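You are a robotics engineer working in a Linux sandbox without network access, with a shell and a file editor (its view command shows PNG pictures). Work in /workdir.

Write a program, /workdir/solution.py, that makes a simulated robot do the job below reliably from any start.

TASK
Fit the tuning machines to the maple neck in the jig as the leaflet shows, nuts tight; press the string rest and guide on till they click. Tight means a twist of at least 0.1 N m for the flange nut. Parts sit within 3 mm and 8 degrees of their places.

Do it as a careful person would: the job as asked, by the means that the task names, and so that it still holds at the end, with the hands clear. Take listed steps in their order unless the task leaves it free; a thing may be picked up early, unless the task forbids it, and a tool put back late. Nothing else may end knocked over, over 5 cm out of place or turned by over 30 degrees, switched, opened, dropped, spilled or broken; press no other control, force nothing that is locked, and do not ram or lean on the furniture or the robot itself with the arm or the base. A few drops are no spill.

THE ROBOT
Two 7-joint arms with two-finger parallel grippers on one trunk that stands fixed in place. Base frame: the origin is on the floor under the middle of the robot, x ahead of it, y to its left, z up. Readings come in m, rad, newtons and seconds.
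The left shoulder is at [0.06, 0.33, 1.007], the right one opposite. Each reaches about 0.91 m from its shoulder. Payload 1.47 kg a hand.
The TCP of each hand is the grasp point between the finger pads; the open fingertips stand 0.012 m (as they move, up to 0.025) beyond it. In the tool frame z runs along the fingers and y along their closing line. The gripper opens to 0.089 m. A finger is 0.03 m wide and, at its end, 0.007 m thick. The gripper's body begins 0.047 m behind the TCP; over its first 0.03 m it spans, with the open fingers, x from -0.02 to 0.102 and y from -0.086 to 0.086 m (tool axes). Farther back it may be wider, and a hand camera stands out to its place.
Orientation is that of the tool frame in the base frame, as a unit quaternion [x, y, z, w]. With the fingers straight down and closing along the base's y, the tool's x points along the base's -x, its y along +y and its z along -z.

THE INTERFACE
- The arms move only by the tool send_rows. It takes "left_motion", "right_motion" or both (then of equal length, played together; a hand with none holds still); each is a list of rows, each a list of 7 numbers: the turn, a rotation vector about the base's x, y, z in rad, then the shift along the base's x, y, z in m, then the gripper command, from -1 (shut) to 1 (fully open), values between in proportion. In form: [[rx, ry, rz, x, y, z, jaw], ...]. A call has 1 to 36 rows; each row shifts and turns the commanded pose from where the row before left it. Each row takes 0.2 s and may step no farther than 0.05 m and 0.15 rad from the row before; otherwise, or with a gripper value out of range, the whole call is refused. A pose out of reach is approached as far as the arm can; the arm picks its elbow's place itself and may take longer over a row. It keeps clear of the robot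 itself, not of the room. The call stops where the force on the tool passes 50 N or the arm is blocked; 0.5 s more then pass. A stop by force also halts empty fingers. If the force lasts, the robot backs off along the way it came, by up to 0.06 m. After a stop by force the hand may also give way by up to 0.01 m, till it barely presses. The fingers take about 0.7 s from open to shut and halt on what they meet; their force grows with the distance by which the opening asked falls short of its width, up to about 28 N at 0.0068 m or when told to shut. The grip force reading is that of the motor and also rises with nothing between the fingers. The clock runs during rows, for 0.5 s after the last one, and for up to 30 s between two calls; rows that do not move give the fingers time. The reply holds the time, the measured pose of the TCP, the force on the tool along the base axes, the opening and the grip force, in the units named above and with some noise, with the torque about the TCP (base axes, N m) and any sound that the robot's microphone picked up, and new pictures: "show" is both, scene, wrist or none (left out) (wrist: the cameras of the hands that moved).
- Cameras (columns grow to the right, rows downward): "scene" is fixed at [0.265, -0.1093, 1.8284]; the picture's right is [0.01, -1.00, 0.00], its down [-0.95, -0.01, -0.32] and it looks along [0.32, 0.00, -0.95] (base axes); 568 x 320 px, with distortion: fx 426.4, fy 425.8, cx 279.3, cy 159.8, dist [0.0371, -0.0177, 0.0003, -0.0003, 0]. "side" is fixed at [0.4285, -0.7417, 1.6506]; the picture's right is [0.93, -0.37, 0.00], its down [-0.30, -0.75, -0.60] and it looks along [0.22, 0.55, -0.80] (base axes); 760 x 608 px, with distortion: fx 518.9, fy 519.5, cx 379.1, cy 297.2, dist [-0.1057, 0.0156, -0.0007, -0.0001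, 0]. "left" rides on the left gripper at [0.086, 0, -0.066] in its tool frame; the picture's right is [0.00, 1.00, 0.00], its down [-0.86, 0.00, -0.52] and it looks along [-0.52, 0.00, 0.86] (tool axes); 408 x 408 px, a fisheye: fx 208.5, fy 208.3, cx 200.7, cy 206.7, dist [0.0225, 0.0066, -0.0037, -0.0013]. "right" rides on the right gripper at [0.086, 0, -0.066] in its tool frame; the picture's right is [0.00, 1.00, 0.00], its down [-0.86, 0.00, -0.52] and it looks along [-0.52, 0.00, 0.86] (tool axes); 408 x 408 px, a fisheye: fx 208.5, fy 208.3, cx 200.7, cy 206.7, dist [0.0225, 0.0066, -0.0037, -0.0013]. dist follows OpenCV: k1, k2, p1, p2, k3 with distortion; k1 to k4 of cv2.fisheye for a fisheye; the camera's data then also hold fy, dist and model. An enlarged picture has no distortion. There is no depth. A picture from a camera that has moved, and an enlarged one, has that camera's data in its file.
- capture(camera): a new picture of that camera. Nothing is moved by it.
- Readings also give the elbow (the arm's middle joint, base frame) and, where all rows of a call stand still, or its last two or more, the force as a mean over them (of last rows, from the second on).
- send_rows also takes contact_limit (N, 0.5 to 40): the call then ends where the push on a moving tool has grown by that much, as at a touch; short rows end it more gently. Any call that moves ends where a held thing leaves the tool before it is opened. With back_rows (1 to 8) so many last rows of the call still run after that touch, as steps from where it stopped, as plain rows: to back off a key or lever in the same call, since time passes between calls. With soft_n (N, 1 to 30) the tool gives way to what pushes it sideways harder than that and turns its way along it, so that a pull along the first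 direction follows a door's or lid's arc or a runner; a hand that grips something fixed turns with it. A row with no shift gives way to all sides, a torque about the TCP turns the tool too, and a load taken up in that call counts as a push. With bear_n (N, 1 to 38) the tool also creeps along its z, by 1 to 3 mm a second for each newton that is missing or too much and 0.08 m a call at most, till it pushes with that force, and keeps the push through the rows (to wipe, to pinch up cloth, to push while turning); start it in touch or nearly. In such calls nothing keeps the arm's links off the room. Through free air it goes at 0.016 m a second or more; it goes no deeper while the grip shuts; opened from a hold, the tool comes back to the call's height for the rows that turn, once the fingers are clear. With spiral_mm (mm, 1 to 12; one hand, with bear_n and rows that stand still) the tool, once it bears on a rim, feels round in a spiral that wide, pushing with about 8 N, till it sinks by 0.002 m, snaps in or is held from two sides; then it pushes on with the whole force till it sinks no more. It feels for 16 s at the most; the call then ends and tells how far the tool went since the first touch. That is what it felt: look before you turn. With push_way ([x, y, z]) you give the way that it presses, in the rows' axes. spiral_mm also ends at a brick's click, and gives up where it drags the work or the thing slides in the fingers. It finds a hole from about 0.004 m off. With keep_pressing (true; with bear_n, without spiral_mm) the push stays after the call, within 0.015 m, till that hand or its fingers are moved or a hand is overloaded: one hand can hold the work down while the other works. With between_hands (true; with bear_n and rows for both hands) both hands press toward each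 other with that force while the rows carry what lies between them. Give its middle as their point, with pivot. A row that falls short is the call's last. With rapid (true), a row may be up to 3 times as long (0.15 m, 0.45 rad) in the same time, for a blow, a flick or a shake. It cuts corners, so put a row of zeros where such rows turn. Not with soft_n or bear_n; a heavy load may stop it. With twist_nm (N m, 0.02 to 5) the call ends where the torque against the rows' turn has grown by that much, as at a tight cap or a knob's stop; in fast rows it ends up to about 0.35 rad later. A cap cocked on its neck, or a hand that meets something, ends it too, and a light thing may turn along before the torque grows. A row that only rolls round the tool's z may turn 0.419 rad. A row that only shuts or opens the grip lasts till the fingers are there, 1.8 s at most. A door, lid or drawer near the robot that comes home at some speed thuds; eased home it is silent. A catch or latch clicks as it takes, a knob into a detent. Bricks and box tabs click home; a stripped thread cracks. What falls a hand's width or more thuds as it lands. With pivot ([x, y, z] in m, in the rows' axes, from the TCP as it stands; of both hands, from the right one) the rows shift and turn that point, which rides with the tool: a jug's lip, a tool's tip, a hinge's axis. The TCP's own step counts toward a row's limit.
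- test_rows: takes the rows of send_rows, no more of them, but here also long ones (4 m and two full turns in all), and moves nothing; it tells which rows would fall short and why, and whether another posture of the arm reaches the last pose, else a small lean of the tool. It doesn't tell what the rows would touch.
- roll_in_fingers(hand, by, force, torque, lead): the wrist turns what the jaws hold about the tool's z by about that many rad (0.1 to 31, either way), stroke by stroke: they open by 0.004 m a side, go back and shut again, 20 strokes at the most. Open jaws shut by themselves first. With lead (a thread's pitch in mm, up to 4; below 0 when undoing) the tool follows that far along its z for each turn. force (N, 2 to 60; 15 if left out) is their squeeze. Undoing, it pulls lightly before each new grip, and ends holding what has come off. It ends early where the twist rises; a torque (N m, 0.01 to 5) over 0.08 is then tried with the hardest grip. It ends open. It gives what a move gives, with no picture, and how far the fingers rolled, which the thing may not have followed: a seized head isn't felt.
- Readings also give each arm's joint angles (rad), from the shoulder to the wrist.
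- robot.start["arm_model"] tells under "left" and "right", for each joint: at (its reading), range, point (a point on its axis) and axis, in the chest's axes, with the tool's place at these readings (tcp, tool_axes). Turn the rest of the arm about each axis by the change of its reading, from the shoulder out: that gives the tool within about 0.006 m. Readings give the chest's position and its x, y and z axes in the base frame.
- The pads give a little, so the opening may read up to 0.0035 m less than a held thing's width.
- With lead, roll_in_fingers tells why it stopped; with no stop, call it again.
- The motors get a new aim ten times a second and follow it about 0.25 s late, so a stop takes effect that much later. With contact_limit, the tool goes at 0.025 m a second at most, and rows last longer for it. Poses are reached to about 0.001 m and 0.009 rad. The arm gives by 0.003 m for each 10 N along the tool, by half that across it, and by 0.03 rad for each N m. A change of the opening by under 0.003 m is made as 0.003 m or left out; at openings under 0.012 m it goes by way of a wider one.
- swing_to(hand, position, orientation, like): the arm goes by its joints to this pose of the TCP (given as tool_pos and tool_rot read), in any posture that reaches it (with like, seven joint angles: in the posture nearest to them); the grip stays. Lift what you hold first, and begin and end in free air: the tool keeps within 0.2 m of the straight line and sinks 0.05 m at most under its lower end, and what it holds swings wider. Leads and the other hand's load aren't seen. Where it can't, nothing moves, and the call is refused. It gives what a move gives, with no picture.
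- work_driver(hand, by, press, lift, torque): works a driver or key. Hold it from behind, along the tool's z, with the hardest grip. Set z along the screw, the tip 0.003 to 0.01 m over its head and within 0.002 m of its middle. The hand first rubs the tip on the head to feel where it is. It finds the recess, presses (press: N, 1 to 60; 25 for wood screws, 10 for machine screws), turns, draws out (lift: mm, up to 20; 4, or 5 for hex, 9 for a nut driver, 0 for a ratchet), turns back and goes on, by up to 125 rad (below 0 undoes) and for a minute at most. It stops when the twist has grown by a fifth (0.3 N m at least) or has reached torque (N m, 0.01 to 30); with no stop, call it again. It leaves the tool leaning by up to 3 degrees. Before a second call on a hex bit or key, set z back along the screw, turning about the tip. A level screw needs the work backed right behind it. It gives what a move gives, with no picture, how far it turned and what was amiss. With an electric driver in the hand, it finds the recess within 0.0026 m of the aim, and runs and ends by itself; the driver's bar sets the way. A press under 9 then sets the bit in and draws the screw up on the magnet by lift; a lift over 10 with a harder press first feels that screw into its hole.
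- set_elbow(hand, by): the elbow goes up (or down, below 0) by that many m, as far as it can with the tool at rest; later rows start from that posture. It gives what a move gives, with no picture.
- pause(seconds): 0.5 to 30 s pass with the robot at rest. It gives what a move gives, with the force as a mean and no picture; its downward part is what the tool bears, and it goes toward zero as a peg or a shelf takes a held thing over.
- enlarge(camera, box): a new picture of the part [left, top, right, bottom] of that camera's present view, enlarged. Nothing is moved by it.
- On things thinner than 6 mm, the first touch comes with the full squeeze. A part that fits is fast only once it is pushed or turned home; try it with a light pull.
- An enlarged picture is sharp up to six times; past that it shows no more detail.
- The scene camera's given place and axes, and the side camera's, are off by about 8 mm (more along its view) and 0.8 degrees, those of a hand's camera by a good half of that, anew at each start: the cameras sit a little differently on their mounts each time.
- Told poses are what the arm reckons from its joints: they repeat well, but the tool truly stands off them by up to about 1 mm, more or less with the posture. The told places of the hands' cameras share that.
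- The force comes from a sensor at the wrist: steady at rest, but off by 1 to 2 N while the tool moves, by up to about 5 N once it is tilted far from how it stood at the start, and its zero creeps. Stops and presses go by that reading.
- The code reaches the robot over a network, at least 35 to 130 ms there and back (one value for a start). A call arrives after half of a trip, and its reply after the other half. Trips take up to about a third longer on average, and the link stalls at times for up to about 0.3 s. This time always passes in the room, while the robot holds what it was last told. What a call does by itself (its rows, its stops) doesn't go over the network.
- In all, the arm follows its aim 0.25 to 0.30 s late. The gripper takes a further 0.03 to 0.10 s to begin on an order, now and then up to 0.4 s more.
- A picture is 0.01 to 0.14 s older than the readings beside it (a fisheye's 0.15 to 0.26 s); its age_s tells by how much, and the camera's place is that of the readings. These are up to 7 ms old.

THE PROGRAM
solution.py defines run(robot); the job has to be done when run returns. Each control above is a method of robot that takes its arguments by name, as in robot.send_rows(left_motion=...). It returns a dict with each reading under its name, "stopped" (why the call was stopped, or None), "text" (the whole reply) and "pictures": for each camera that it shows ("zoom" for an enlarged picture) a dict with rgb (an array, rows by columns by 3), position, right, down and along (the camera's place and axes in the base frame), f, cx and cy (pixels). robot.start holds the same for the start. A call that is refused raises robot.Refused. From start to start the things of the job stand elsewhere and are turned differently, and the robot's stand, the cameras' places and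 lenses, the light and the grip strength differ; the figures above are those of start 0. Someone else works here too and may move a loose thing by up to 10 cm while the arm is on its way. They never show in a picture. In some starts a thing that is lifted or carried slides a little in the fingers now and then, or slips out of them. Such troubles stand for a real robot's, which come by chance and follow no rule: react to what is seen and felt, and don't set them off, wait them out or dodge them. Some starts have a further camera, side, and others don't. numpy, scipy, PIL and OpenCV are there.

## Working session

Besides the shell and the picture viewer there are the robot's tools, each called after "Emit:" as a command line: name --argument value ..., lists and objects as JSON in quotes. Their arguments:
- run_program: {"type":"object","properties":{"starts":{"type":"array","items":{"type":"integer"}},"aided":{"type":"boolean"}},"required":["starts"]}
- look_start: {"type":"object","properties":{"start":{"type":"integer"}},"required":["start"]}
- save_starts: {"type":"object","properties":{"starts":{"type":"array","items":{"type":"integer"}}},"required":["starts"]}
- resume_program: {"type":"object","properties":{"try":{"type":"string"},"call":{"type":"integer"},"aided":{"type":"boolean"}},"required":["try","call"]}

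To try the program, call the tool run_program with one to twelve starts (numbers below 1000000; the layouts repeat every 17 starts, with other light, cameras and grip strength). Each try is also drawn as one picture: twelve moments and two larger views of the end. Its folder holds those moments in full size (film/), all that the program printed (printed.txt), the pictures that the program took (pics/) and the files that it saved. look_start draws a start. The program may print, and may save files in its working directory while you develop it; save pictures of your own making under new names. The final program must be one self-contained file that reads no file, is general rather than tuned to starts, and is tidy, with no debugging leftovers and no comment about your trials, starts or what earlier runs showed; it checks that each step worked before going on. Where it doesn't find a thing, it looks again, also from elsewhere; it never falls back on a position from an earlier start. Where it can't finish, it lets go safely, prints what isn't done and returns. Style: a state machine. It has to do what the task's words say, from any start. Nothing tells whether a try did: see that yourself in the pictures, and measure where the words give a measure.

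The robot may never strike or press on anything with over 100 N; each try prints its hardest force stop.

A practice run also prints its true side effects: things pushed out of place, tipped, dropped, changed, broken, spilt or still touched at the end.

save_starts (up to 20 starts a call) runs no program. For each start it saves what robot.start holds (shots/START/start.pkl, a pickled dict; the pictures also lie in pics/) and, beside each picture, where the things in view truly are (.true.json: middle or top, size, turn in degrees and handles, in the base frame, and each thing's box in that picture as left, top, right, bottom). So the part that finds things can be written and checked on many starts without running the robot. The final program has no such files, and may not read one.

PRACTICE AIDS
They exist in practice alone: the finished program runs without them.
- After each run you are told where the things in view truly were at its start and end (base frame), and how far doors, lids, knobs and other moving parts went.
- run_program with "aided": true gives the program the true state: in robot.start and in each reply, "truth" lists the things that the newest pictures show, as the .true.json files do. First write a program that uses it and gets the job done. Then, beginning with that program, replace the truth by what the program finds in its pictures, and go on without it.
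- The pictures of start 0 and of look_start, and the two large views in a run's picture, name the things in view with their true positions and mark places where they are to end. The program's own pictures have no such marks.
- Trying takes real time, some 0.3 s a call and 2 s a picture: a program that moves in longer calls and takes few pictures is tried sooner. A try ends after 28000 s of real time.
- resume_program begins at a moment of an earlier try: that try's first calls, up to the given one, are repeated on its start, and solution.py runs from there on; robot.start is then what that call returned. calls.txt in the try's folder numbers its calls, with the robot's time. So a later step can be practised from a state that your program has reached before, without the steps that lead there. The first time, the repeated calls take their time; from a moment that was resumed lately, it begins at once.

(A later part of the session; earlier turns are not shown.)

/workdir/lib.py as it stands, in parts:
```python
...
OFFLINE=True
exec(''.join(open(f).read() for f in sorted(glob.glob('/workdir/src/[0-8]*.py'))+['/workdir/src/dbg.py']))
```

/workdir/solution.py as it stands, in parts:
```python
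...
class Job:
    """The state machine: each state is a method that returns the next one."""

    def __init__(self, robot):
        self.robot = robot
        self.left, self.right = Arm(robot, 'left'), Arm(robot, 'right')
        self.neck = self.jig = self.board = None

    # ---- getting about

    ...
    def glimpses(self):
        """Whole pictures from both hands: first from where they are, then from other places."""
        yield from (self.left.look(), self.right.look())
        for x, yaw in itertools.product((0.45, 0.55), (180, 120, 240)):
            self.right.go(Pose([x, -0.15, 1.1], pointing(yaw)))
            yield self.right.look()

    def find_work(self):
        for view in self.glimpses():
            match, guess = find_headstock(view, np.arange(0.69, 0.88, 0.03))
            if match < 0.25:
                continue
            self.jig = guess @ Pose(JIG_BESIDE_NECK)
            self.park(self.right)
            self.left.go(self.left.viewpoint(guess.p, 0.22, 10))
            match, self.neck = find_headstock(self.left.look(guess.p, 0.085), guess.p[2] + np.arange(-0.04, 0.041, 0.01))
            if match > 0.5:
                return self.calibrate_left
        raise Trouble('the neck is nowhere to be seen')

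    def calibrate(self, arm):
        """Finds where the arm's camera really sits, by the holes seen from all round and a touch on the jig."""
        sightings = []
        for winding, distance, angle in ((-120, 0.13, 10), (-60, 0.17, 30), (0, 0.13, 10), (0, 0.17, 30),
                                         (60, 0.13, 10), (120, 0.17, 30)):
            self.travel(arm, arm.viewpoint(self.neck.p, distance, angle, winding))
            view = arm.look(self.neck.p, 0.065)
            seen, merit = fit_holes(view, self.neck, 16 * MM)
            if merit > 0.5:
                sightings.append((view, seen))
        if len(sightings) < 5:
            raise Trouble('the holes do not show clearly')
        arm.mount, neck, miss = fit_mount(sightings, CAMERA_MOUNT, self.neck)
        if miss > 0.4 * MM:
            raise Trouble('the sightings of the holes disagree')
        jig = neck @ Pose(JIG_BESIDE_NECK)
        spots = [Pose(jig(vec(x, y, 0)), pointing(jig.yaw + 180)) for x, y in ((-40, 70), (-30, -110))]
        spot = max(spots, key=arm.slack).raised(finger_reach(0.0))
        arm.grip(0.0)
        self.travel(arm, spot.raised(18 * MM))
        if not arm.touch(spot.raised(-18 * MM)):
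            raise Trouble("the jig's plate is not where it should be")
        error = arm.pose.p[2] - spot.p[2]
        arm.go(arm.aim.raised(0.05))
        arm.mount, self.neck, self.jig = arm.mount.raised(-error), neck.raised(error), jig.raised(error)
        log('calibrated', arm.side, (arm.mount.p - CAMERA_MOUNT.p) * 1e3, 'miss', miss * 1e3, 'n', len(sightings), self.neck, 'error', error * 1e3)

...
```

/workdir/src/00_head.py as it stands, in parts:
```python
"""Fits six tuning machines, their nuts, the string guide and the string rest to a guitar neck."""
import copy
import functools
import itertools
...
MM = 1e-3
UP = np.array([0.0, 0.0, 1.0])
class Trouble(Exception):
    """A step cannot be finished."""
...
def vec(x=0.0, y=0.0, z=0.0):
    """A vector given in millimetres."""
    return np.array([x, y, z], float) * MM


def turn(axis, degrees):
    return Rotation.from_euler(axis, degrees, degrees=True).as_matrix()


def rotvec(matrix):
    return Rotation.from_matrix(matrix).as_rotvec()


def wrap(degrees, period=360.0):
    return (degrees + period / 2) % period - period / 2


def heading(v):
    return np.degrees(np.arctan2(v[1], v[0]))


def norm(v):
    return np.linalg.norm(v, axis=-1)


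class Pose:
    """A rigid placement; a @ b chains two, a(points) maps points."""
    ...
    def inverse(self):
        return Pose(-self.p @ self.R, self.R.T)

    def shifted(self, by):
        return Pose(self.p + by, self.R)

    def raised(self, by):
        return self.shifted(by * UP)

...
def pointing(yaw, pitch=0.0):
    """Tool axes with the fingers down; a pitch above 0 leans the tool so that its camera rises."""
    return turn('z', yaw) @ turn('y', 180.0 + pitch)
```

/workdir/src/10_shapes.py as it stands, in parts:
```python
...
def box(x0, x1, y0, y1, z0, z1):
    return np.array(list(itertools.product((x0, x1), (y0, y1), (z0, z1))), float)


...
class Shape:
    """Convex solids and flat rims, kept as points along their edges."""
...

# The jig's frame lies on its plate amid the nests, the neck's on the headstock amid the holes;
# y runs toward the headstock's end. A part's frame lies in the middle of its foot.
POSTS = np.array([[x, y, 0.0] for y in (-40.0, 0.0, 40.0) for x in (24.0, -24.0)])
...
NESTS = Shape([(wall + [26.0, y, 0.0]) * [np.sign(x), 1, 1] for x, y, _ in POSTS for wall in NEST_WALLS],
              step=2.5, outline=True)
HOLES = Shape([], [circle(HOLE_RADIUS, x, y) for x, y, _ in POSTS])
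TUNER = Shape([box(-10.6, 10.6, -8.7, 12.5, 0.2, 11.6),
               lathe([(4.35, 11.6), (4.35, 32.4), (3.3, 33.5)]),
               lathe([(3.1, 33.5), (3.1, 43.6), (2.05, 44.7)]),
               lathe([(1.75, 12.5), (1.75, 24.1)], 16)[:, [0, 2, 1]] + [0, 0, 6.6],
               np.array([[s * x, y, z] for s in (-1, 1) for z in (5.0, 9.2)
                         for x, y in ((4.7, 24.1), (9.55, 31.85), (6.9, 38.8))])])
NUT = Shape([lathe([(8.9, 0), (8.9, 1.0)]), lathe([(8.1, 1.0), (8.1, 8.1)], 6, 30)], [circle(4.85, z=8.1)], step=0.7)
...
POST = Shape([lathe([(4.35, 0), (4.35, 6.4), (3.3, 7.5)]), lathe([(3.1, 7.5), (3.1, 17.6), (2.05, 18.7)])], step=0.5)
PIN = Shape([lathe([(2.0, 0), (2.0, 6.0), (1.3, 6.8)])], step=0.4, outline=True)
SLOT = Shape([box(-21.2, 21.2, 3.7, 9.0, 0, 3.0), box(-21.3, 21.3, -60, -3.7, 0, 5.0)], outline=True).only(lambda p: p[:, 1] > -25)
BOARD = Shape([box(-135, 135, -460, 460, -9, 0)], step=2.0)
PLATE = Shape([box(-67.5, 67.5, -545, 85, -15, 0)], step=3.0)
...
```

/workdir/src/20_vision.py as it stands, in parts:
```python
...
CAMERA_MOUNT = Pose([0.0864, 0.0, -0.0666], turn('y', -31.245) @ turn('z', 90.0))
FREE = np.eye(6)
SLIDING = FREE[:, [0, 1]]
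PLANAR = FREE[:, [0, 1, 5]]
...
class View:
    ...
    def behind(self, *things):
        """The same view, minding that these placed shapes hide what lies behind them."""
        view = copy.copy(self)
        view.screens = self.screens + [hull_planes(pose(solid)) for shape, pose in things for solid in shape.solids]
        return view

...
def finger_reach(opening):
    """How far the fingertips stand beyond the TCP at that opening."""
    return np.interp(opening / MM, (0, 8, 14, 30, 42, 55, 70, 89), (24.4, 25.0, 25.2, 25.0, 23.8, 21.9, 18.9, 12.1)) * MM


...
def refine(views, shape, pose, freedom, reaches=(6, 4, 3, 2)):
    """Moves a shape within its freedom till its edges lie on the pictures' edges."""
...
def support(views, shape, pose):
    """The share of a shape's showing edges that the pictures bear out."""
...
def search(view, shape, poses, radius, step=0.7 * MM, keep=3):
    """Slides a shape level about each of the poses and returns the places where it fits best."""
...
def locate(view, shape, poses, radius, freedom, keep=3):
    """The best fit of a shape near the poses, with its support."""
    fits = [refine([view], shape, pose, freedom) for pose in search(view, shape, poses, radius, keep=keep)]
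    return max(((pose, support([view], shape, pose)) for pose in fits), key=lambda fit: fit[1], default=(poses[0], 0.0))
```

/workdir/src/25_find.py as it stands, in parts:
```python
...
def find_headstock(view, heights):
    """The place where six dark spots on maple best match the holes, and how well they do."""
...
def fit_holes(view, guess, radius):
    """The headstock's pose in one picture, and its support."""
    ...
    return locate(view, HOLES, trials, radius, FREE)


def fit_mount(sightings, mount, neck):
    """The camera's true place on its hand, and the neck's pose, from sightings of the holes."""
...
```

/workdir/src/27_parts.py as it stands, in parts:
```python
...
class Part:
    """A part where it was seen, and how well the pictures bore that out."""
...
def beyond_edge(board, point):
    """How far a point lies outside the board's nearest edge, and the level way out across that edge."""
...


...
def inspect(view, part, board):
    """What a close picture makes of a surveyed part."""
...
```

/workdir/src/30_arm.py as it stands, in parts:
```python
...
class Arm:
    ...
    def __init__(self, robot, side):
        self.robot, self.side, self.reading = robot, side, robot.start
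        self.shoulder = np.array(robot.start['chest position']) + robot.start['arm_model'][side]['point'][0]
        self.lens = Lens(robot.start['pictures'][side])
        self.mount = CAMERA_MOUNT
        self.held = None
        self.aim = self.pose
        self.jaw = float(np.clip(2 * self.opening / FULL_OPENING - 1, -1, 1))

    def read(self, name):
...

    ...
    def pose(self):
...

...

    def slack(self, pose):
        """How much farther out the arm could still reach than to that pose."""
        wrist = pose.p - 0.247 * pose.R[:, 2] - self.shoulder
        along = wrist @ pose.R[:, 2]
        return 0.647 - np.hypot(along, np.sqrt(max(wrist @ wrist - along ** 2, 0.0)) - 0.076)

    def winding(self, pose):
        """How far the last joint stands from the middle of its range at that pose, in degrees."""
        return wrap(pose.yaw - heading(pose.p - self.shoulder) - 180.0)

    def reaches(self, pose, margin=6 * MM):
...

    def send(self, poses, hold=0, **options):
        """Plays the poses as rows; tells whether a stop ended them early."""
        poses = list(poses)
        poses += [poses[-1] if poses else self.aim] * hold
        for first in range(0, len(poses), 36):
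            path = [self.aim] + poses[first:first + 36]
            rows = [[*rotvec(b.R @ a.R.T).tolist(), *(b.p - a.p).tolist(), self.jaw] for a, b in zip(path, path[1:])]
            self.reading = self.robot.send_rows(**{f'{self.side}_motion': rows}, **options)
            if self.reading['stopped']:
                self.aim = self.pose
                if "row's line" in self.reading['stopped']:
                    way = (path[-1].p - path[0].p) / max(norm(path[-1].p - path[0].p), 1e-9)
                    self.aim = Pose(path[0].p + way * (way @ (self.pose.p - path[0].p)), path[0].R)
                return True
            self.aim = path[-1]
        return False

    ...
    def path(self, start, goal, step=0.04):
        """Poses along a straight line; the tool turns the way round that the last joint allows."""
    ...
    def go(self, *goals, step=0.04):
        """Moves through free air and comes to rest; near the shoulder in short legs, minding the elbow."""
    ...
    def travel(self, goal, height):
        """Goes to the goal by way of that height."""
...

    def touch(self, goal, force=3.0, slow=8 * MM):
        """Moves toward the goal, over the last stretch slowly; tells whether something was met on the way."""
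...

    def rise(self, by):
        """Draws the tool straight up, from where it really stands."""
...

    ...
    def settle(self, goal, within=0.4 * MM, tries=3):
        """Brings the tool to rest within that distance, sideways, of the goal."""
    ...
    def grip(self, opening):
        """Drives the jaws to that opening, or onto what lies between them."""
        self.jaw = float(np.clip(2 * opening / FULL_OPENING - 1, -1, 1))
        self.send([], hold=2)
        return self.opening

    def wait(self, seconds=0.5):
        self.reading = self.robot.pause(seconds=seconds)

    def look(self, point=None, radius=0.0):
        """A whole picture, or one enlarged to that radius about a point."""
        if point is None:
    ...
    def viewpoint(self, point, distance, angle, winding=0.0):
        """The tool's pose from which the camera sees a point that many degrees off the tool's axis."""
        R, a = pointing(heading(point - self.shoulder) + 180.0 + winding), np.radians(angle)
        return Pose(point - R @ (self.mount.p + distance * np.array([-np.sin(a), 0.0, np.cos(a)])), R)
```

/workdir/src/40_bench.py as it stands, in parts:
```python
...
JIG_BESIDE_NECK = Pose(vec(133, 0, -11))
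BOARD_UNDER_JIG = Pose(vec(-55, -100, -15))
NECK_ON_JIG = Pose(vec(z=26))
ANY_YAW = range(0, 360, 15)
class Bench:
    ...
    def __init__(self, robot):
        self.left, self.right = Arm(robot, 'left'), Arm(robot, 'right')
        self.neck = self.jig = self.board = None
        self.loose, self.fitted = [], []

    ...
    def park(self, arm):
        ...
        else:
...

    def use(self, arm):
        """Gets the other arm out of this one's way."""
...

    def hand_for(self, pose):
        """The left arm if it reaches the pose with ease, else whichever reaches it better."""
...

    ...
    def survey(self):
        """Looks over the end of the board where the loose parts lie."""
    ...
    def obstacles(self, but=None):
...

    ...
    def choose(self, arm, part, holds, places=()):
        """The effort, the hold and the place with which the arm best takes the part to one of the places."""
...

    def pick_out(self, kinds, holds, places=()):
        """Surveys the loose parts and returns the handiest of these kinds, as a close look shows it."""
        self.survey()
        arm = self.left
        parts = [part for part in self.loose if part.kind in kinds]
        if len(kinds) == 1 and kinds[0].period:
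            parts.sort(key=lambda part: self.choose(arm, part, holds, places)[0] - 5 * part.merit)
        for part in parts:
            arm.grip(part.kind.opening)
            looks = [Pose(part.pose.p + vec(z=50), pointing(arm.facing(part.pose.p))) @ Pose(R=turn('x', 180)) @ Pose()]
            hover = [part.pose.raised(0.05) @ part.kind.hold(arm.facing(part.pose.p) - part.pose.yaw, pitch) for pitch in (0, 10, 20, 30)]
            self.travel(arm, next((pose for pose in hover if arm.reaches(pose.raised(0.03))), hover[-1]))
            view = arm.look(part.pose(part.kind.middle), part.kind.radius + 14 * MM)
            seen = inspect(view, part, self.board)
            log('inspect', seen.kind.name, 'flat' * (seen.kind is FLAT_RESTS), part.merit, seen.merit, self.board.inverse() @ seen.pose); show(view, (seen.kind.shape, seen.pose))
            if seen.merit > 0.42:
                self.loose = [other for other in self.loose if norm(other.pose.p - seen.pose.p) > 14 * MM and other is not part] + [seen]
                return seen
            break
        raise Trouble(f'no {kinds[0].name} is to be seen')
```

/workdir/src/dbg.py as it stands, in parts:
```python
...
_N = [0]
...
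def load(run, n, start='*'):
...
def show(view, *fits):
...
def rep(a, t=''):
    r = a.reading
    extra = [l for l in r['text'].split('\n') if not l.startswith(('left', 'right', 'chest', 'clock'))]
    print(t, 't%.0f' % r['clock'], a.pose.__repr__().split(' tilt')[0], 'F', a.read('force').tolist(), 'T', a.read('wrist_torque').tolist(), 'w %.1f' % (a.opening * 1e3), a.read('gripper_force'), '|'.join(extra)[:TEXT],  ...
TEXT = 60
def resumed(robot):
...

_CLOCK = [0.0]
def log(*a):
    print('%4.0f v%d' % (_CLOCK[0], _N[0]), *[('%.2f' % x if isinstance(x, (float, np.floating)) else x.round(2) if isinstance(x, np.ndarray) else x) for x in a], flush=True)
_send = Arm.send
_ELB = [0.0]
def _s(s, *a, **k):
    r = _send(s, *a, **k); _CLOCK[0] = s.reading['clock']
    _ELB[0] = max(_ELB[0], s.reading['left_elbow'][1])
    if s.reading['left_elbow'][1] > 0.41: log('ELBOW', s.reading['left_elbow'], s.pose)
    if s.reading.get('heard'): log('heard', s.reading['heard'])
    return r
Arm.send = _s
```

```bash
cd /workdir && python3 - <<'E'
import pickle
d=pickle.load(open('shots/0/start.pkl','rb'))
print(d['arm_model']['left']['range'])
s=open('src/10_shapes.py').read()
s=s.replace("BOARD = Shape([box(-135, 135, -460, 460, -9, 0)], step=2.0)","BOARD = Shape([box(-135, 135, -460, 460, -9, 0)], [rectangle(135 - d, 460 - d) for d in (5, 10, 15)], step=3.0)")
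s=s.replace("# The jig's frame lies","""def rectangle(x, y):
    return np.array([[x, y, 0], [-x, y, 0], [-x, -y, 0], [x, -y, 0], [x, y, 0]], float)


# The jig's frame lies""")
open('src/10_shapes.py','w').write(s)

s=open('src/20_vision.py').read()
s=s.replace("for pose in search(view, shape, poses, radius, keep=keep)]\n    return max(((pose, support([view], shape, pose)) for pose in fits), key=lambda fit: fit[1], default=(poses[0], 0.0))",
"for pose in search(view, shape, poses, radius, keep=keep) + poses[:1]]\n    return max(((pose, support([view], shape, pose)) for pose in fits), key=lambda fit: fit[1])")
open('src/20_vision.py','w').write(s)

s=open('src/30_arm.py').read()
s=s.replace('''        return wrap(pose.yaw - heading(pose.p - self.shoulder) - 180.0)
''','''        return wrap(pose.yaw - self.facing(pose.p))
''')
s=s.replace('''    def winding(self''','''    def facing(self, point):
        """The tool's yaw over that point with the last joint in the middle of its range."""
        return heading(point - self.shoulder) + 180.0

    def winding(self''')
s=s.replace("pointing(heading(point - self.shoulder) + 180.0 + winding)","pointing(self.facing(point) + winding)")
s=s.replace('''                return True
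            self.aim = path[-1]''','''                if 'left the tool' in self.reading['stopped']:
                    self.held = None
                    raise Trouble(f'what the {self.side} hand held has slipped out')
                return True
            self.aim = path[-1]''')
s=s.replace('''        self.send([], hold=2)
        return self.opening
''','''        self.send([], hold=2)
        return self.opening

    def release(self):
        kind, _ = self.held
        self.held = None
        self.grip(kind.opening)
''')
open('src/30_arm.py','w').write(s)

s=open('src/40_bench.py').read()
s=s[:s.index('    def pick_out')]
s=s.replace("self.loose, self.fitted = [], []","self.loose, self.fitted, self.mistaken = [], [], []")
s+='''    def pick_out(self, kinds, effort=lambda part: 0.0):
        """Surveys the loose parts and returns the handiest of these kinds, as a close look shows it."""
        self.survey()
        parts = [part for part in self.loose if part.kind in kinds]
        if not parts:
            raise Trouble(f'no {kinds[0].name} is to be seen')
        part = min(parts, key=lambda part: min(effort(part), 20.0) - 8 * part.merit
                   + 30 * sum(norm(part.pose.p - spot) < 8 * MM for spot in self.mistaken))
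        return self.look_closely(self.left, part)

    def look_closely(self, arm, part):
        yaw = arm.facing(part.pose.p) - part.pose.yaw
        hovers = [part.pose.raised(0.05) @ part.kind.hold(yaw, pitch) for pitch in (0, 10, 20, 30)]
        self.travel(arm, next((pose for pose in hovers if arm.reaches(pose.raised(0.03))), hovers[-1]))
        view = arm.look(part.pose(part.kind.middle), part.kind.radius + 14 * MM)
        seen = inspect(view, part, self.board)
        log('inspect', seen.kind.name, 'flat' * (seen.kind is FLAT_RESTS), part.merit, seen.merit, self.board.inverse() @ seen.pose); show(view, (seen.kind.shape, seen.pose))
        if seen.merit < 0.42:
            self.mistaken.append(part.pose.p)
            raise Trouble(f'the {part.kind.name} is not where it seemed to be')
        self.loose = [other for other in self.loose if other is not part and norm(other.pose.p - seen.pose.p) > 14 * MM] + [seen]
        return seen

    def take(self, arm, part, hold, aside=vec()):
        """Grips the part and lifts it a little; the fingers may come down that far aside and then close in."""
        kind, tool = part.kind, part.pose @ hold
        arm.grip(kind.opening)
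        self.travel(arm, tool.shifted(aside).raised(0.05))
        if arm.touch(tool.shifted(aside).raised(MM), 5.0, 4 * MM):
            self.mistaken.append(part.pose.p)
            raise Trouble(f'something is in the way of the {kind.name}')
        arm.settle(tool.shifted(aside), 0.6 * MM)
        if aside.any():
            arm.touch(tool)
        width = arm.grip(0.0)
        log('take', kind.name, 'width', width * 1e3, 'winding', arm.winding(tool), 'lean', 180 - hold.tilt, 'miss', (arm.pose.p - tool.p) * 1e3)
        if not -1.5 * MM < width - kind.width < 4.5 * MM:
            arm.grip(kind.opening)
            raise Trouble(f'the {kind.name} is not between the fingers')
        miss = part.pose.inverse()(arm.pose.p) - hold.p
        arm.held = kind, hold.shifted(miss - hold.R[:, 1] * (miss @ hold.R[:, 1]))
        self.loose.remove(part)
        arm.rise(0.02)

    def put_down(self, arm, taker=None, holds=None):
        """Sets what the arm holds on a free spot of the mat, where the taker can get it with one of the holds."""
        kind, hold = arm.held
        taker, holds = taker or arm, holds or kind.holds(ANY_YAW, pitches=[0])
        points = self.obstacles()
        tall = points[points[:, 2] > self.board.p[2] + 2 * MM]
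        spots = [self.board(vec(x, y)) for x in range(-100, 101, 20) for y in range(225, 431, 20)]
        spots = [spot for spot in spots if taker.slack(upright(spot) @ kind.hold(0)) > 0.02]
        spots.sort(key=lambda spot: 0.1 * norm(spot - arm.pose.p) - min(norm((tall - spot)[:, :2]).min(), kind.radius + 25 * MM))
        for spot in spots:
            near = points[norm(points - spot) < 0.13]
            effort, place = min(((self.effort(arm, kind, place @ hold, near)
                                  + min(cost + (taker.winding(place @ way) / 110) ** 2 for way, cost in holds), place)
                                 for place in (upright(spot, yaw) for yaw in ANY_YAW)), key=lambda entry: entry[0])
            if effort < np.inf:
                break
        else:
            raise Trouble(f'there is no room to put the {kind.name} down')
        self.travel(arm, (place @ hold).raised(0.02))
        arm.touch((place @ hold).raised(-3 * MM), slow=15 * MM)
        log('put down', kind.name, self.board.inverse() @ place, (arm.pose.p - (place @ hold).p) * 1e3)
        arm.release()
        arm.rise(0.05)
        self.loose.append(Part(kind, place))
        return self.loose[-1]

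    def shift(self, part, taker, holds):
        """Moves a part with the left hand from where it is awkward to get to a better spot."""
        kind, arm = part.kind, self.use(self.left)
        yaws, aside = (90, 270) if kind in (RESTS, FLAT_RESTS) else ANY_YAW, vec()
        if kind is RESTS:
            part.kind = kind = FLAT_RESTS
        if part.pose.p[2] < self.board.p[2] - MM:
            out = beyond_edge(self.board, part.pose.p)[1]
            part.pose = upright([*part.pose(vec(z=4.5))[:2], self.board.p[2] - BOARD_THICKNESS], part.pose.yaw)
            yaws, aside = (heading(out) - part.pose.yaw + yaw for yaw in (0, 180)), 3 * MM * out
        _, hold, _ = self.choose(arm, part, kind.holds(yaws, offsets=(-12, -9, -6, 6, 9, 12)))
        if hold is None:
            self.mistaken.append(part.pose.p)
            raise Trouble(f'the {kind.name} cannot be got at')
        self.take(arm, part, hold, aside)
        return self.put_down(arm, taker, holds)

    def fetch(self, arm, part, holds, places=()):
        """Takes a part up, if need be by way of a better spot; returns that one of the places which suits the hold."""
        if places:
            points = self.obstacles(but=part)
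            points = points[norm(points - places[0].p) < 0.13]
            holds = [way for way in holds if any(self.effort(arm, part.kind, place @ way[0], points) < np.inf for place in places)]
        if not holds:
            raise Trouble(f'the place of the {part.kind.name} is out of reach')
        effort, hold, place = self.choose(arm, part, holds, places)
        if effort > 9.0 or part.pose.p[2] < self.board.p[2] - MM:
            part = self.shift(part, arm, holds)
            part = self.look_closely(self.use(arm), part)
            effort, hold, place = self.choose(arm, part, holds, places)
        elif arm is not self.left:
            part = self.look_closely(self.use(arm), part)
            effort, hold, place = self.choose(arm, part, holds, places)
        log('fetch', part.kind.name, 'effort', effort)
        if hold is None:
            raise Trouble(f'the {part.kind.name} cannot be got at')
        self.take(arm, part, hold)
        return place

    def see_held(self, arm, place, radius):
        """Over the place: corrects the hold by a close picture of the held part, and returns the picture."""
        kind, hold = arm.held
        tool = Pose(arm.pose.p, (place @ hold).R)
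        expected = tool @ hold.inverse()
        view = arm.look((expected(kind.middle) + place(kind.middle)) / 2, radius)
        seen, merit = locate(view, kind.shape, [expected], 2.5 * MM, kind.freedom)
        log('held', kind.name, merit, expected.inverse() @ seen, 'width', arm.opening * 1e3); show(view, (kind.shape, seen))
        if merit < 0.35:
            raise Trouble(f'the {kind.name} has shifted in the fingers')
        arm.held = kind, seen.inverse() @ tool
        return view.behind((kind.shape, seen))


'''
open('src/40_bench.py','w').write(s)
E
cat > src/50_job.py <<'E'
# ---------------------------------------------------------------- the job

NUT_GAP = 6 * MM                    # a nut that sits loose on its post stands this high
THREAD_PITCH = 1 * MM
TIGHT = 0.16
PIN_PLACE = Pose(vec(0, -67.2, 0))
SLOT_PLACE = Pose(vec(0, -97.8, 6))
NECK_HOLD = Pose(vec(0, -240, 14.2), pointing(-90))
FLAT_IN_UPRIGHT = Pose(vec(0, -2.8, 5.8), [[-1, 0, 0], [0, 0, 1], [0, 1, 0]])


class Job(Bench):
    """The state machine: each state is a method that returns the next one."""

    def __init__(self, robot):
        super().__init__(robot)
        self.empty_nests = self.bare_posts = None
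        self.loose_nuts = {}
        self.rest_top = None

    # ---- finding the work

    def glimpses(self):
        """Whole pictures from both hands: first from where they are, then from other places."""
        yield from (self.left.look(), self.right.look())
        for x, yaw in itertools.product((0.45, 0.55), (180, 120, 240)):
            self.right.go(Pose([x, -0.15, 1.1], pointing(yaw)))
            yield self.right.look()

    def find_work(self):
        for view in self.glimpses():
            match, guess = find_headstock(view, np.arange(0.69, 0.88, 0.03))
            if match < 0.25:
                continue
            self.jig = guess @ JIG_BESIDE_NECK
            self.park(self.right)
            self.left.go(self.left.viewpoint(guess.p, 0.22, 10))
            match, self.neck = find_headstock(self.left.look(guess.p, 0.085), guess.p[2] + np.arange(-0.04, 0.041, 0.01))
            if match > 0.5:
                return self.calibrate_left
        raise Trouble('the neck is nowhere to be seen')

    def calibrate(self, arm):
        """Finds where the arm's camera really sits, by the holes seen from all round and a touch on the jig."""
        sightings = []
        for winding, distance, angle in ((-120, 0.13, 10), (-60, 0.17, 30), (0, 0.13, 10), (0, 0.17, 30),
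                                         (60, 0.13, 10), (120, 0.17, 30)):
            self.travel(arm, arm.viewpoint(self.neck.p, distance, angle, winding))
            view = arm.look(self.neck.p, 0.065)
            seen, merit = fit_holes(view, self.neck, 16 * MM)
            if merit > 0.5:
                sightings.append((view, seen))
        if len(sightings) < 5:
            raise Trouble('the holes do not show clearly')
        arm.mount, neck, miss = fit_mount(sightings, CAMERA_MOUNT, self.neck)
        if miss > 0.4 * MM:
            raise Trouble('the sightings of the holes disagree')
        jig = neck @ JIG_BESIDE_NECK
        spots = [Pose(jig(vec(x, y, 0)), pointing(jig.yaw + 180)) for x, y in ((-40, 70), (-30, -110))]
        spot = max(spots, key=arm.slack).raised(finger_reach(0.0))
        arm.grip(0.0)
        self.travel(arm, spot.raised(22 * MM))
        if not arm.touch(spot.raised(-22 * MM), slow=44 * MM):
            raise Trouble("the jig's plate is not where it should be")
        error = arm.pose.p[2] - spot.p[2]
        arm.rise(0.05)
        arm.mount, self.neck, self.jig = arm.mount.raised(-error), neck.raised(error), jig.raised(error)
        log('calibrated', arm.side, (arm.mount.p - CAMERA_MOUNT.p) * 1e3, 'miss', miss * 1e3, 'n', len(sightings), self.neck, 'error', error * 1e3)

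    def calibrate_left(self):
        self.calibrate(self.left)
        self.board = self.jig @ BOARD_UNDER_JIG
        return self.calibrate_right

    def calibrate_right(self):
        self.calibrate(self.use(self.right))
        self.empty_nests = sorted(range(6), key=lambda index: -norm(self.nest(index).p - self.left.shoulder))
        self.bare_posts = list(self.empty_nests)
        return self.fit_tuner

    # ---- the tuners

    def nest(self, index):
        return self.jig @ upright(POSTS[index] * MM, -90 * np.sign(POSTS[index][0]))

    def see_nests(self, view):
        view = view.behind(*[(TUNER, part.pose) for part in self.fitted])
        jig, merit = locate(view, NESTS, [self.jig], 3 * MM, PLANAR)
        log('nests', merit, self.jig.inverse() @ jig); show(view, (NESTS, jig))
        return jig, merit

    def seated(self, view, index):
        """Whether the picture shows a tuner in that nest."""
        view = view.behind(*[(TUNER, self.nest(other)) for other in range(6) if other != index and other not in self.empty_nests])
        seen = refine([view], TUNER, self.nest(index), PLANAR)
        merit = support([view], TUNER, seen)
        log('seated', index, merit, self.nest(index).inverse() @ seen); show(view, (TUNER, seen))
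        return merit > 0.38 and norm(seen.p - self.nest(index).p) < 2 * MM

    def fit_tuner(self):
        if not self.empty_nests:
            return self.lower_neck
        arm, index = self.left, self.empty_nests[0]
        nest, holds = self.nest(index), TUNERS.holds(range(-190, 11, 10))
        part = self.pick_out([TUNERS], lambda part: self.choose(arm, part, holds, [nest])[0])
        self.fetch(arm, part, holds, [nest])
        for _ in range(2):
            self.travel(arm, (nest @ arm.held[1]).raised(14 * MM))
            self.see_held(arm, nest, 38 * MM)
            self.see_nests(arm.look(self.jig.p, 0.06).behind((TUNER, arm.pose @ arm.held[1].inverse())))
            goal = nest @ arm.held[1]
            arm.settle(goal.raised(7.5 * MM))
            arm.send([], hold=3, bear_n=8, spiral_mm=2.5, push_way=[0.0, 0.0, -1.0])
            log('spiral', (arm.pose.p - goal.p) * 1e3, arm.read('force'), arm.reading['stopped'])
            if arm.pose.p[2] - goal.p[2] < 2.5 * MM:
                break
            arm.rise(10 * MM)
        else:
            raise Trouble('the tuner does not go into its nest')
        arm.release()
        arm.rise(0.05)
        if not self.seated(arm.look(nest(TUNERS.middle), 0.04), index):
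            raise Trouble('the tuner does not sit in its nest')
        self.fitted.append(Part(TUNERS, nest))
        self.empty_nests.remove(index)
        return self.fit_tuner

    # ---- the neck

    def lower_neck(self):
        left, right = self.use(self.left), self.right
        self.travel(left, left.viewpoint(self.neck.p, 0.17, 5))
        neck, merit = locate(left.look(self.neck.p, 0.065), HOLES, [self.neck], 5 * MM, PLANAR)
        log('neck', merit, self.neck.inverse() @ neck)
        if merit < 0.5:
            raise Trouble('the neck is not where it was')
        self.travel(left, left.viewpoint(self.jig(vec(z=60)), 0.17, 5))
        view = left.look(self.jig(vec(z=15)), 0.075)
        self.see_nests(view)
        missing = [index for index in range(6) if not self.seated(view, index)]
        tool = self.neck @ NECK_HOLD
        right.grip(0.068)
        self.travel(right, tool.raised(0.05))
        if right.touch(tool.raised(MM), 5.0):
            raise Trouble('something is in the way of the neck')
        right.settle(tool, 0.6 * MM)
        log('neck width', right.grip(0.0) * 1e3, (right.pose.p - tool.p) * 1e3, right.pose.yaw - tool.yaw)
        right.go(right.aim.raised(0.012), step=0.006)
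        right.go(right.aim.raised(0.062), step=0.012)
        neck = self.jig.raised(73 * MM)
        right.go(neck @ NECK_HOLD, step=0.02)
        for height in (64, 64, 56, 48, 40):
            view = left.look(neck.p, 0.06)
            neck, merit = locate(view, HOLES, [neck.raised(z * MM) for z in (0, -4, -8, 4)], 6 * MM, FREE); show(view, (HOLES, neck))
            log('track', merit, self.jig.inverse() @ neck, rotvec(neck.R) * 57.3, right.read('force'), right.pose.yaw)
            before = right.pose.p
            goal = Pose(before + self.jig.raised(height * MM).p - neck.p, right.aim.R)
            right.settle(goal) if height > 60 else right.go(goal, step=0.004)
            neck = neck.shifted(right.pose.p - before)
        seat = right.pose.raised((self.jig @ NECK_ON_JIG).p[2] - neck.p[2])
        hit = right.touch(Pose(seat.p, right.aim.R).raised(-3 * MM), 6.0, 20 * MM)
        log('neck down', hit, (right.pose.p - seat.p) * 1e3, 'vs pick', (right.pose.p[2] - tool.p[2]) * 1e3, right.read('force'))
        right.grip(0.066)
        right.rise(0.06)
        self.neck = self.jig @ NECK_ON_JIG
        view = left.look(self.neck.p, 0.06)
        neck, merit = locate(view.behind(*[(TUNER, part.pose) for part in self.fitted]), HOLES, [self.neck], 2 * MM, PLANAR); show(view, (HOLES, neck))
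        log('neck on jig', merit, self.neck.inverse() @ neck)
        return self.set_nut

    # ---- the nuts

    def post(self, index):
        return self.neck @ Pose(POSTS[index] * MM)

    def set_nut(self):
        if not self.bare_posts:
            return self.tighten_nut
        arm, index = self.left, self.bare_posts[0]
        holds = NUTS.holds(range(30, 360, 60), offsets=(-7, 7))
        places = [upright(self.post(index).p, yaw) for yaw in ANY_YAW]
        place = self.fetch(arm, self.pick_out([NUTS]), holds, places)
        self.travel(arm, (place @ arm.held[1]).raised(23 * MM))
        view = self.see_held(arm, place, 24 * MM)
        place, merit = locate(view, POST, [place], 2.5 * MM, SLIDING)
        log('post', merit, self.post(index).inverse() @ place); show(view, (POST, place))
        goal = place @ arm.held[1]
        arm.settle(goal.raised(20 * MM))
        arm.touch(goal, slow=20 * MM)
        gap = arm.pose.p[2] - goal.p[2]
        log('nut down', (arm.pose.p - goal.p) * 1e3, arm.read('force'))
        if abs(gap - NUT_GAP) > 3 * MM:
            raise Trouble('the nut does not go over its post')
        arm.release()
        arm.rise(0.03)
        self.fitted.append(Part(NUTS, place.raised(NUT_GAP)))
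        self.loose_nuts[self.bare_posts.pop(0)] = NUT_GAP
        return self.set_nut

    def tighten_nut(self):
        if not self.loose_nuts:
            return self.fit_rest
        index = next(iter(self.loose_nuts))
        post = self.post(index)
        arm = self.hand_for(upright(post.p) @ NUTS.hold(0))
        middle = arm.facing(post.p)
        for pitch, span in ((0, 240), (6, 120), (10, 60), (14, 60), (18, 60), (24, 60)):
            hold = NUTS.hold(0, pitch).raised(0.5 * MM * (pitch == 0))
            if all(arm.slack(upright(post.p, middle + side * (span / 2 + 30)).raised(0.03) @ hold) > 4 * MM for side in (-1, 1)):
                break
        arm.grip(NUTS.opening)
        self.travel(arm, upright(post.p, middle).raised(0.034) @ hold)
        view = arm.look(post(vec(z=10)), 0.02)
        nut, merit = locate(view.behind((POST, post)), NUT, [upright(post.p, yaw).raised(self.loose_nuts[index]) for yaw in range(0, 60, 6)], 2.5 * MM, PLANAR)
        log('nut on post', index, arm.side, pitch, merit, post.inverse() @ nut); show(view, (NUT, nut))
        axis = np.r_[nut.p[:2], post.p[2]]

        def at(yaw):
            return upright(axis, yaw).raised(self.loose_nuts[index]) @ hold

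        def twist():
            return (arm.read('wrist_torque') + np.cross(arm.pose.p - axis, arm.read('force')))[2]

        def arc(start, end, fast):
            count = int(np.ceil(np.radians(abs(end - start)) / (0.41 if fast and not pitch else 0.14)))
            poses = [at(yaw) for yaw in np.linspace(start, end, count + 1)[1:]]
            return poses if pitch else [Pose(arm.aim.p, pose.R) for pose in poses]

        flats, turned = nut.yaw + 30, 0.0
        while turned < 3600:
            start = middle + span / 2 + wrap(flats - middle - span / 2, 60)
            if turned:
                arm.send(arc(arm.aim.yaw + 360 * round((middle - arm.aim.yaw) / 360), start, True) + [at(start)], hold=1)
            else:
                arm.go(at(start).raised(0.02))
                arm.touch(at(start), 5.0)
                arm.settle(at(start))
            idle = twist()
            width = arm.grip(0.0)
            stopped = arm.send(arc(start, start - span, self.loose_nuts[index] > 1.5 * MM), twist_nm=0.08)
            yaw = start - span
            if stopped:
                yaw = middle + wrap(arm.pose.yaw - middle)
                twists = []
                for yaw in yaw - 2.0 * np.arange(1, 16):
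                    arm.send([at(yaw)], hold=2)
                    twists.append(twist() - idle)
                    if twists[-1] > TIGHT:
                        break
                log('finish', turned + start - yaw, 'width', width * 1e3, arm.opening * 1e3, np.array(twists) * 100)
            arm.grip(NUTS.opening)
            turned += start - yaw
            flats = yaw
            self.loose_nuts[index] = max(0.0, self.loose_nuts[index] - (start - yaw) / 360 * THREAD_PITCH)
            if abs(width - NUTS.width) > 0.5 * MM: log('width', width * 1e3, turned)
            if stopped and max(twists) > 0.13:
                arm.rise(0.03)
                del self.loose_nuts[index]
                return self.tighten_nut
        raise Trouble('the nut does not come tight')

    # ---- the string rest

    def meeting(self):
        """The upright rest's pose where it passes from hand to hand."""
        return Pose([0.45, 0.0, self.jig.p[2] + 0.125], turn('x', 45))

    def pass_to_right(self):
        left, right = self.left, self.right
        _, hold = left.held
        if hold.R[1, 0] > 0:
            hold = upright(vec(), 180) @ hold
        tool = self.meeting() @ FLAT_IN_UPRIGHT @ hold
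        self.travel(left, Pose(tool.p, pointing(tool.yaw)))
        left.settle(tool)
        bar = self.meeting().shifted(left.pose.p - tool.p)
        grip = RESTS.hold(180)
        right.grip(RESTS.opening)
        right.go(bar @ grip.raised(0.06))
        right.go(bar @ grip.raised(0.015), step=0.015)
        if right.touch(bar @ grip):
            raise Trouble('the right hand does not get round the string rest')
        right.send([], hold=3)
        miss = bar.inverse()(right.pose.p) - grip.p
        log('handover', right.grip(0.0) * 1e3, miss * 1e3)
        left.release()
        right.held = RESTS, grip.shifted(miss * [1, 0, 1])
        right.go(bar @ grip.raised(0.06), step=0.015)

    def pass_to_left(self):
        left, right = self.left, self.right
        _, grip = right.held
        hold = FLAT_RESTS.hold(90)
        tool = self.meeting() @ FLAT_IN_UPRIGHT @ hold
        self.travel(right, Pose((self.meeting() @ grip.raised(0.06)).p, pointing(180)))
        right.go(self.meeting() @ grip.raised(0.06))
        left.grip(FLAT_RESTS.opening)
        self.travel(left, Pose(tool.p, pointing(tool.yaw)))
        left.settle(tool)
        right.go(self.meeting() @ grip.raised(0.015), step=0.015)
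        if right.touch(self.meeting() @ grip):
            raise Trouble('the string rest does not get between the left fingers')
        right.send([], hold=3)
        log('handback', left.grip(0.0) * 1e3)
        right.release()
        left.held = FLAT_RESTS, hold
        right.go(self.meeting() @ grip.raised(0.06), step=0.015)

    def fit_rest(self):
        slot = self.neck @ SLOT_PLACE
        part = self.pick_out([RESTS, FLAT_RESTS])
        if part.kind is RESTS:
            self.fetch(self.right, part, RESTS.holds((0, 180), pitches=[0]))
            if self.right.held[1].R[1, 1] > 0:
                self.right.held = RESTS, upright(vec(), 180) @ self.right.held[1]
        else:
            yaws = (90, 270) if self.rest_top is None else (90,) if part.pose.R[:, 1] @ self.rest_top > 0 else (270,)
            self.fetch(self.left, part, FLAT_RESTS.holds(yaws, pitches=[0]))
            self.pass_to_right()
        arm = self.use(self.right)
        goal = slot @ arm.held[1]
        self.travel(arm, goal.raised(0.016))
        view = self.see_held(arm, slot, 36 * MM)
        seen, merit = locate(view, SLOT, [slot], 2 * MM, SLIDING)
        log('slot', merit, slot.inverse() @ seen); show(view, (SLOT, seen))
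        goal = slot @ arm.held[1]
        arm.go((slot @ Pose(vec(0, -9, 11)) @ arm.held[1]))
        arm.touch(slot @ Pose(vec(0, -9, 0)) @ arm.held[1], slow=12 * MM)
        fretboard = arm.pose.p[2] - goal.p[2]
        log('fretboard', fretboard * 1e3)
        across = 0.0
        for _ in range(8):
            arm.rise(2.5 * MM + goal.p[2] + fretboard - arm.pose.p[2])
            arm.settle((slot @ Pose(across * slot.R[:, 1] @ slot.R) @ arm.held[1]).raised(fretboard + 2.5 * MM))
            arm.touch(arm.aim.raised(-11 * MM), slow=12 * MM)
            depth = goal.p[2] + fretboard - arm.pose.p[2]
            log('peck', depth * 1e3, (arm.pose.p - goal.p) * 1e3, arm.read('force'))
            if depth > 3 * MM or arm.heard():
                break
            across = (arm.pose.p - goal.p) @ slot.R[:, 1] + (0.6 if depth < MM else -0.6) * MM
        else:
            raise Trouble('the string rest does not go into its slot')
        for force in (8, 14, 20, 26):
            if arm.heard():
                break
            arm.send([], hold=5, bear_n=force, soft_n=2)
            log('press', force, (arm.pose.p - goal.p) * 1e3, arm.read('force'))
        if arm.heard():
            arm.release()
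            arm.rise(0.04)
            self.fitted.append(Part(RESTS, slot))
            return self.set_guide
        arm.rise(0.04)
        self.pass_to_left()
        self.park(self.right)
        self.left.go(Pose(self.left.aim.p, pointing(-90)))
        self.rest_top = -self.put_down(self.left, holds=FLAT_RESTS.holds([270], pitches=[0])).pose.R[:, 1]
        raise Trouble('the string rest does not click in this way up')

    # ---- the string guide

    def set_guide(self):
        arm, pin = self.left, self.neck @ PIN_PLACE
        places = [upright(pin.p, yaw) for yaw in ANY_YAW]
        place = self.fetch(arm, self.pick_out([GUIDES]), GUIDES.holds(ANY_YAW, offsets=(-7, 7)), places)
        self.travel(arm, (place @ arm.held[1]).raised(18 * MM))
        view = self.see_held(arm, place, 22 * MM)
        place, merit = locate(view, PIN, [place], 2.5 * MM, SLIDING)
        log('pin', merit, pin.inverse() @ place); show(view, (PIN, place))
        goal = place @ arm.held[1]
        arm.settle(goal.raised(9 * MM), 0.3 * MM)
        arm.touch(goal.raised(-2 * MM), slow=11 * MM)
        log('guide down', (arm.pose.p - goal.p) * 1e3, arm.read('force'))
        if arm.pose.p[2] - goal.p[2] > 3.5 * MM:
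            raise Trouble('the guide does not go over its pin')
        self.clicked = arm.heard()
        arm.release()
        arm.rise(0.03)
        self.fitted.append(Part(GUIDES, place))
        return self.withdraw if self.clicked else self.press_guide

    def press_guide(self):
        top = upright(self.fitted[-1].pose.p, self.neck.yaw) @ Pose(vec(z=11.4) + finger_reach(0.0) * UP, pointing(180))
        arm = self.hand_for(top)
        arm.grip(0.0)
        self.travel(arm, top.raised(0.012))
        arm.settle(top.raised(6 * MM))
        arm.touch(top.raised(-2 * MM))
        log('touch', (arm.pose.p - top.p) * 1e3)
        for force in (10, 18, 26, 32, 38):
            if arm.heard():
                break
            arm.send([], hold=6, bear_n=force, soft_n=2)
            log('press', force, (arm.pose.p - top.p) * 1e3, arm.read('force'))
        clicked = arm.heard()
        arm.rise(0.04)
        if not clicked:
            raise Trouble('the guide does not click')
        return self.withdraw

    def withdraw(self):
        self.park(self.left)
        self.park(self.right)
        return None

    # ---- running

    def let_go(self):
        """After a trouble: puts down what the hands hold and draws them clear."""
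        for arm in (self.left, self.right):
            if arm.pose.p[2] < self.jig.p[2] + 0.09:
                arm.rise(0.03)
            if arm.held:
                self.put_down(arm)

    def run(self):
        state, troubles = self.find_work, collections.Counter()
        while state:
            try:
                log('STATE', state.__name__)
                state = state()
            except Trouble as trouble:
                log('TROUBLE', trouble)
                troubles[state.__name__] += 1
                self.let_go()
                if troubles[state.__name__] > 3:
                    print(f'Not done: {state.__name__}: {trouble}')
                    return
        print('Done')


def run(robot):
    Job(robot).run()
E
python3 - <<'E'
s=open('/workdir/src/00_head.py').read()
s=s.replace("import copy\n","import collections\nimport copy\n")
open('/workdir/src/00_head.py','w').write(s)
s=open('/workdir/src/30_arm.py').read()
s=s.replace('''    def slack(self''','''    def heard(self):
        """Whether the last call brought the click of a part going home."""
        return 'snap' in str(self.reading.get('heard'))

    def slack(self''')
open('/workdir/src/30_arm.py','w').write(s)
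s=open('/workdir/src/dbg.py').read()
a=s.index('_CLOCK = ')
s=s[:a]+'''_CLOCK = [0.0]
_CALLS = [0]
def log(*a):
    line = ' '.join(map(str, ['%4.0f c%d v%d' % (_CLOCK[0], _CALLS[0], _N[0]), *[('%.2f' % x if isinstance(x, (float, np.floating)) else x.round(1).tolist() if isinstance(x, np.ndarray) else x) for x in a]]))
    if globals().get('OFFLINE'): print(line); return
    open('log.txt', 'a').write(line + '\\n')
    if a[0] in ('TROUBLE', 'ELBOW'): print(line, flush=True)
class _Robot:
    def __init__(s, r): s._r = r; s.start = r.start; s.Refused = r.Refused
    def __getattr__(s, name):
        def call(**k):
            r = getattr(s._r, name)(**k); _CALLS[0] += 1; _CLOCK[0] = r.get('clock', _CLOCK[0])
            if r.get('left_elbow', [0, 0])[1] > 0.41: log('ELBOW', r['left_elbow'])
            if r.get('heard'): log('heard', r['heard'])
            if r.get('stopped') and not any(x in k for x in ('contact_limit', 'twist_nm', 'spiral_mm')): log('stopped', r['stopped'])
            elif r.get('stopped') and ' 50' in r['stopped']: log('stopped', r['stopped'])
            if 'truth' in r and r.get('pictures'): open('truth.txt', 'a').write('%d %s\\n' % (_CALLS[0], [(t['name'][:6], t['centre'], t['yaw'], t['tilt']) for t in r['truth']]))
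            return r
        return call
_STATE = {}
_job_init = Job.__init__
def _dump(job):
    pk = lambda p: p and (p.p, p.R)
    kinds = [TUNERS, NUTS, RESTS, FLAT_RESTS, GUIDES]
    conv = lambda v: ('P', v.p, v.R) if isinstance(v, Pose) else ('K', kinds.index(v)) if isinstance(v, Kind) else ('T', conv(v.kind), conv(v.pose)) if isinstance(v, Part) else ('L', [conv(x) for x in v]) if isinstance(v, (list, tuple)) else ('V', v)
    return {**{k: conv(v) for k, v in vars(job).items() if not isinstance(v, Arm) and k != 'robot' and not callable(v) or isinstance(v, Pose)},
            **{(a.side, k): conv(getattr(a, k)) for a in (job.left, job.right) for k in ('mount', 'aim', 'jaw', 'held')}}
def _restore(job, d):
    kinds = [TUNERS, NUTS, RESTS, FLAT_RESTS, GUIDES]
    back = lambda v: Pose(v[1], v[2]) if v[0] == 'P' else kinds[v[1]] if v[0] == 'K' else Part(back(v[1]), back(v[2])) if v[0] == 'T' else [back(x) for x in v[1]] if v[0] == 'L' else v[1]
    for k, v in d.items():
        setattr(getattr(job, k[0]), k[1], back(v)) if isinstance(k, tuple) else setattr(job, k, back(v))
_log = log
def log(*a):
    if a[0] == 'STATE' and _STATE.get('job'): pickle.dump((a[1], _dump(_STATE['job'])), open('s%04d.pkl' % _CALLS[0], 'wb'))
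    _log(*a)
RESUME = None
def run(robot):
    robot = _Robot(robot)
    if RESUME:
        import base64
        resumed(robot)
    job = _STATE['job'] = Job(robot)
    if RESUME:
        name, d = pickle.loads(base64.b64decode(RESUME[1])); _restore(job, d); _CALLS[0] += RESUME[0]
        job.run(getattr(job, name))
    else:
        job.run(job.find_work)
'''
open('/workdir/src/dbg.py','w').write(s)
s=open('/workdir/src/50_job.py').read()
s=s.replace("""    def run(self):
        state, troubles = self.find_work, collections.Counter()""","""    def run(self, state):
        troubles = collections.Counter()""").replace("    Job(robot).run()","    job = Job(robot)\n    job.run(job.find_work)")
open('/workdir/src/50_job.py','w').write(s)
E
cat > res.sh <<'E'
#!/bin/bash
# res.sh runfolder call [extra.py] : build a development solution that resumes there
f=$(printf 'runs/%s/s%04d.pkl' $1 $2)
echo "RESUME=($2,'$(base64 -w0 $f)')" > /tmp/resume.py
./mk.sh /tmp/resume.py $3
E
chmod +x res.sh; ./mk.sh; python3 -c "exec(open('lib.py').read()); print(NUTS.hold(0,24), NUTS.hold(0), TUNERS.hold(-90,-16), RESTS.hold(180).R, FLAT_RESTS.hold(90).R)"; head -5 runs/032_start34/calls.txt
```

```text
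[[-3.05433, 3.05433], [-2.02458, 2.05949], [-3.05433, 3.05433], [-0.05236, 3.15905], [-3.05433, 3.05433], [-1.65806, 3.10669], [-3.05433, 3.05433]]
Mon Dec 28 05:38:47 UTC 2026
<[1.5, 0.0, 31.4] yaw 0.0 tilt 156.0> <[-0.0, 0.0, 27.5] yaw 0.0 tilt 180.0> <[0.0, -2.5, 41.2] yaw -90.0 tilt 164.0> [[ 1. -0. -0.]
 [-0. -1.  0.]
 [-0.  0. -1.]] [[-0. -1.  0.]
 [-1.  0.  0.]
 [-0.  0. -1.]]
1 0.2 s capture
2 0.4 s capture
3 3.3 s send_rows
4 5.5 s send_rows
5 8.1 s send_rows
```

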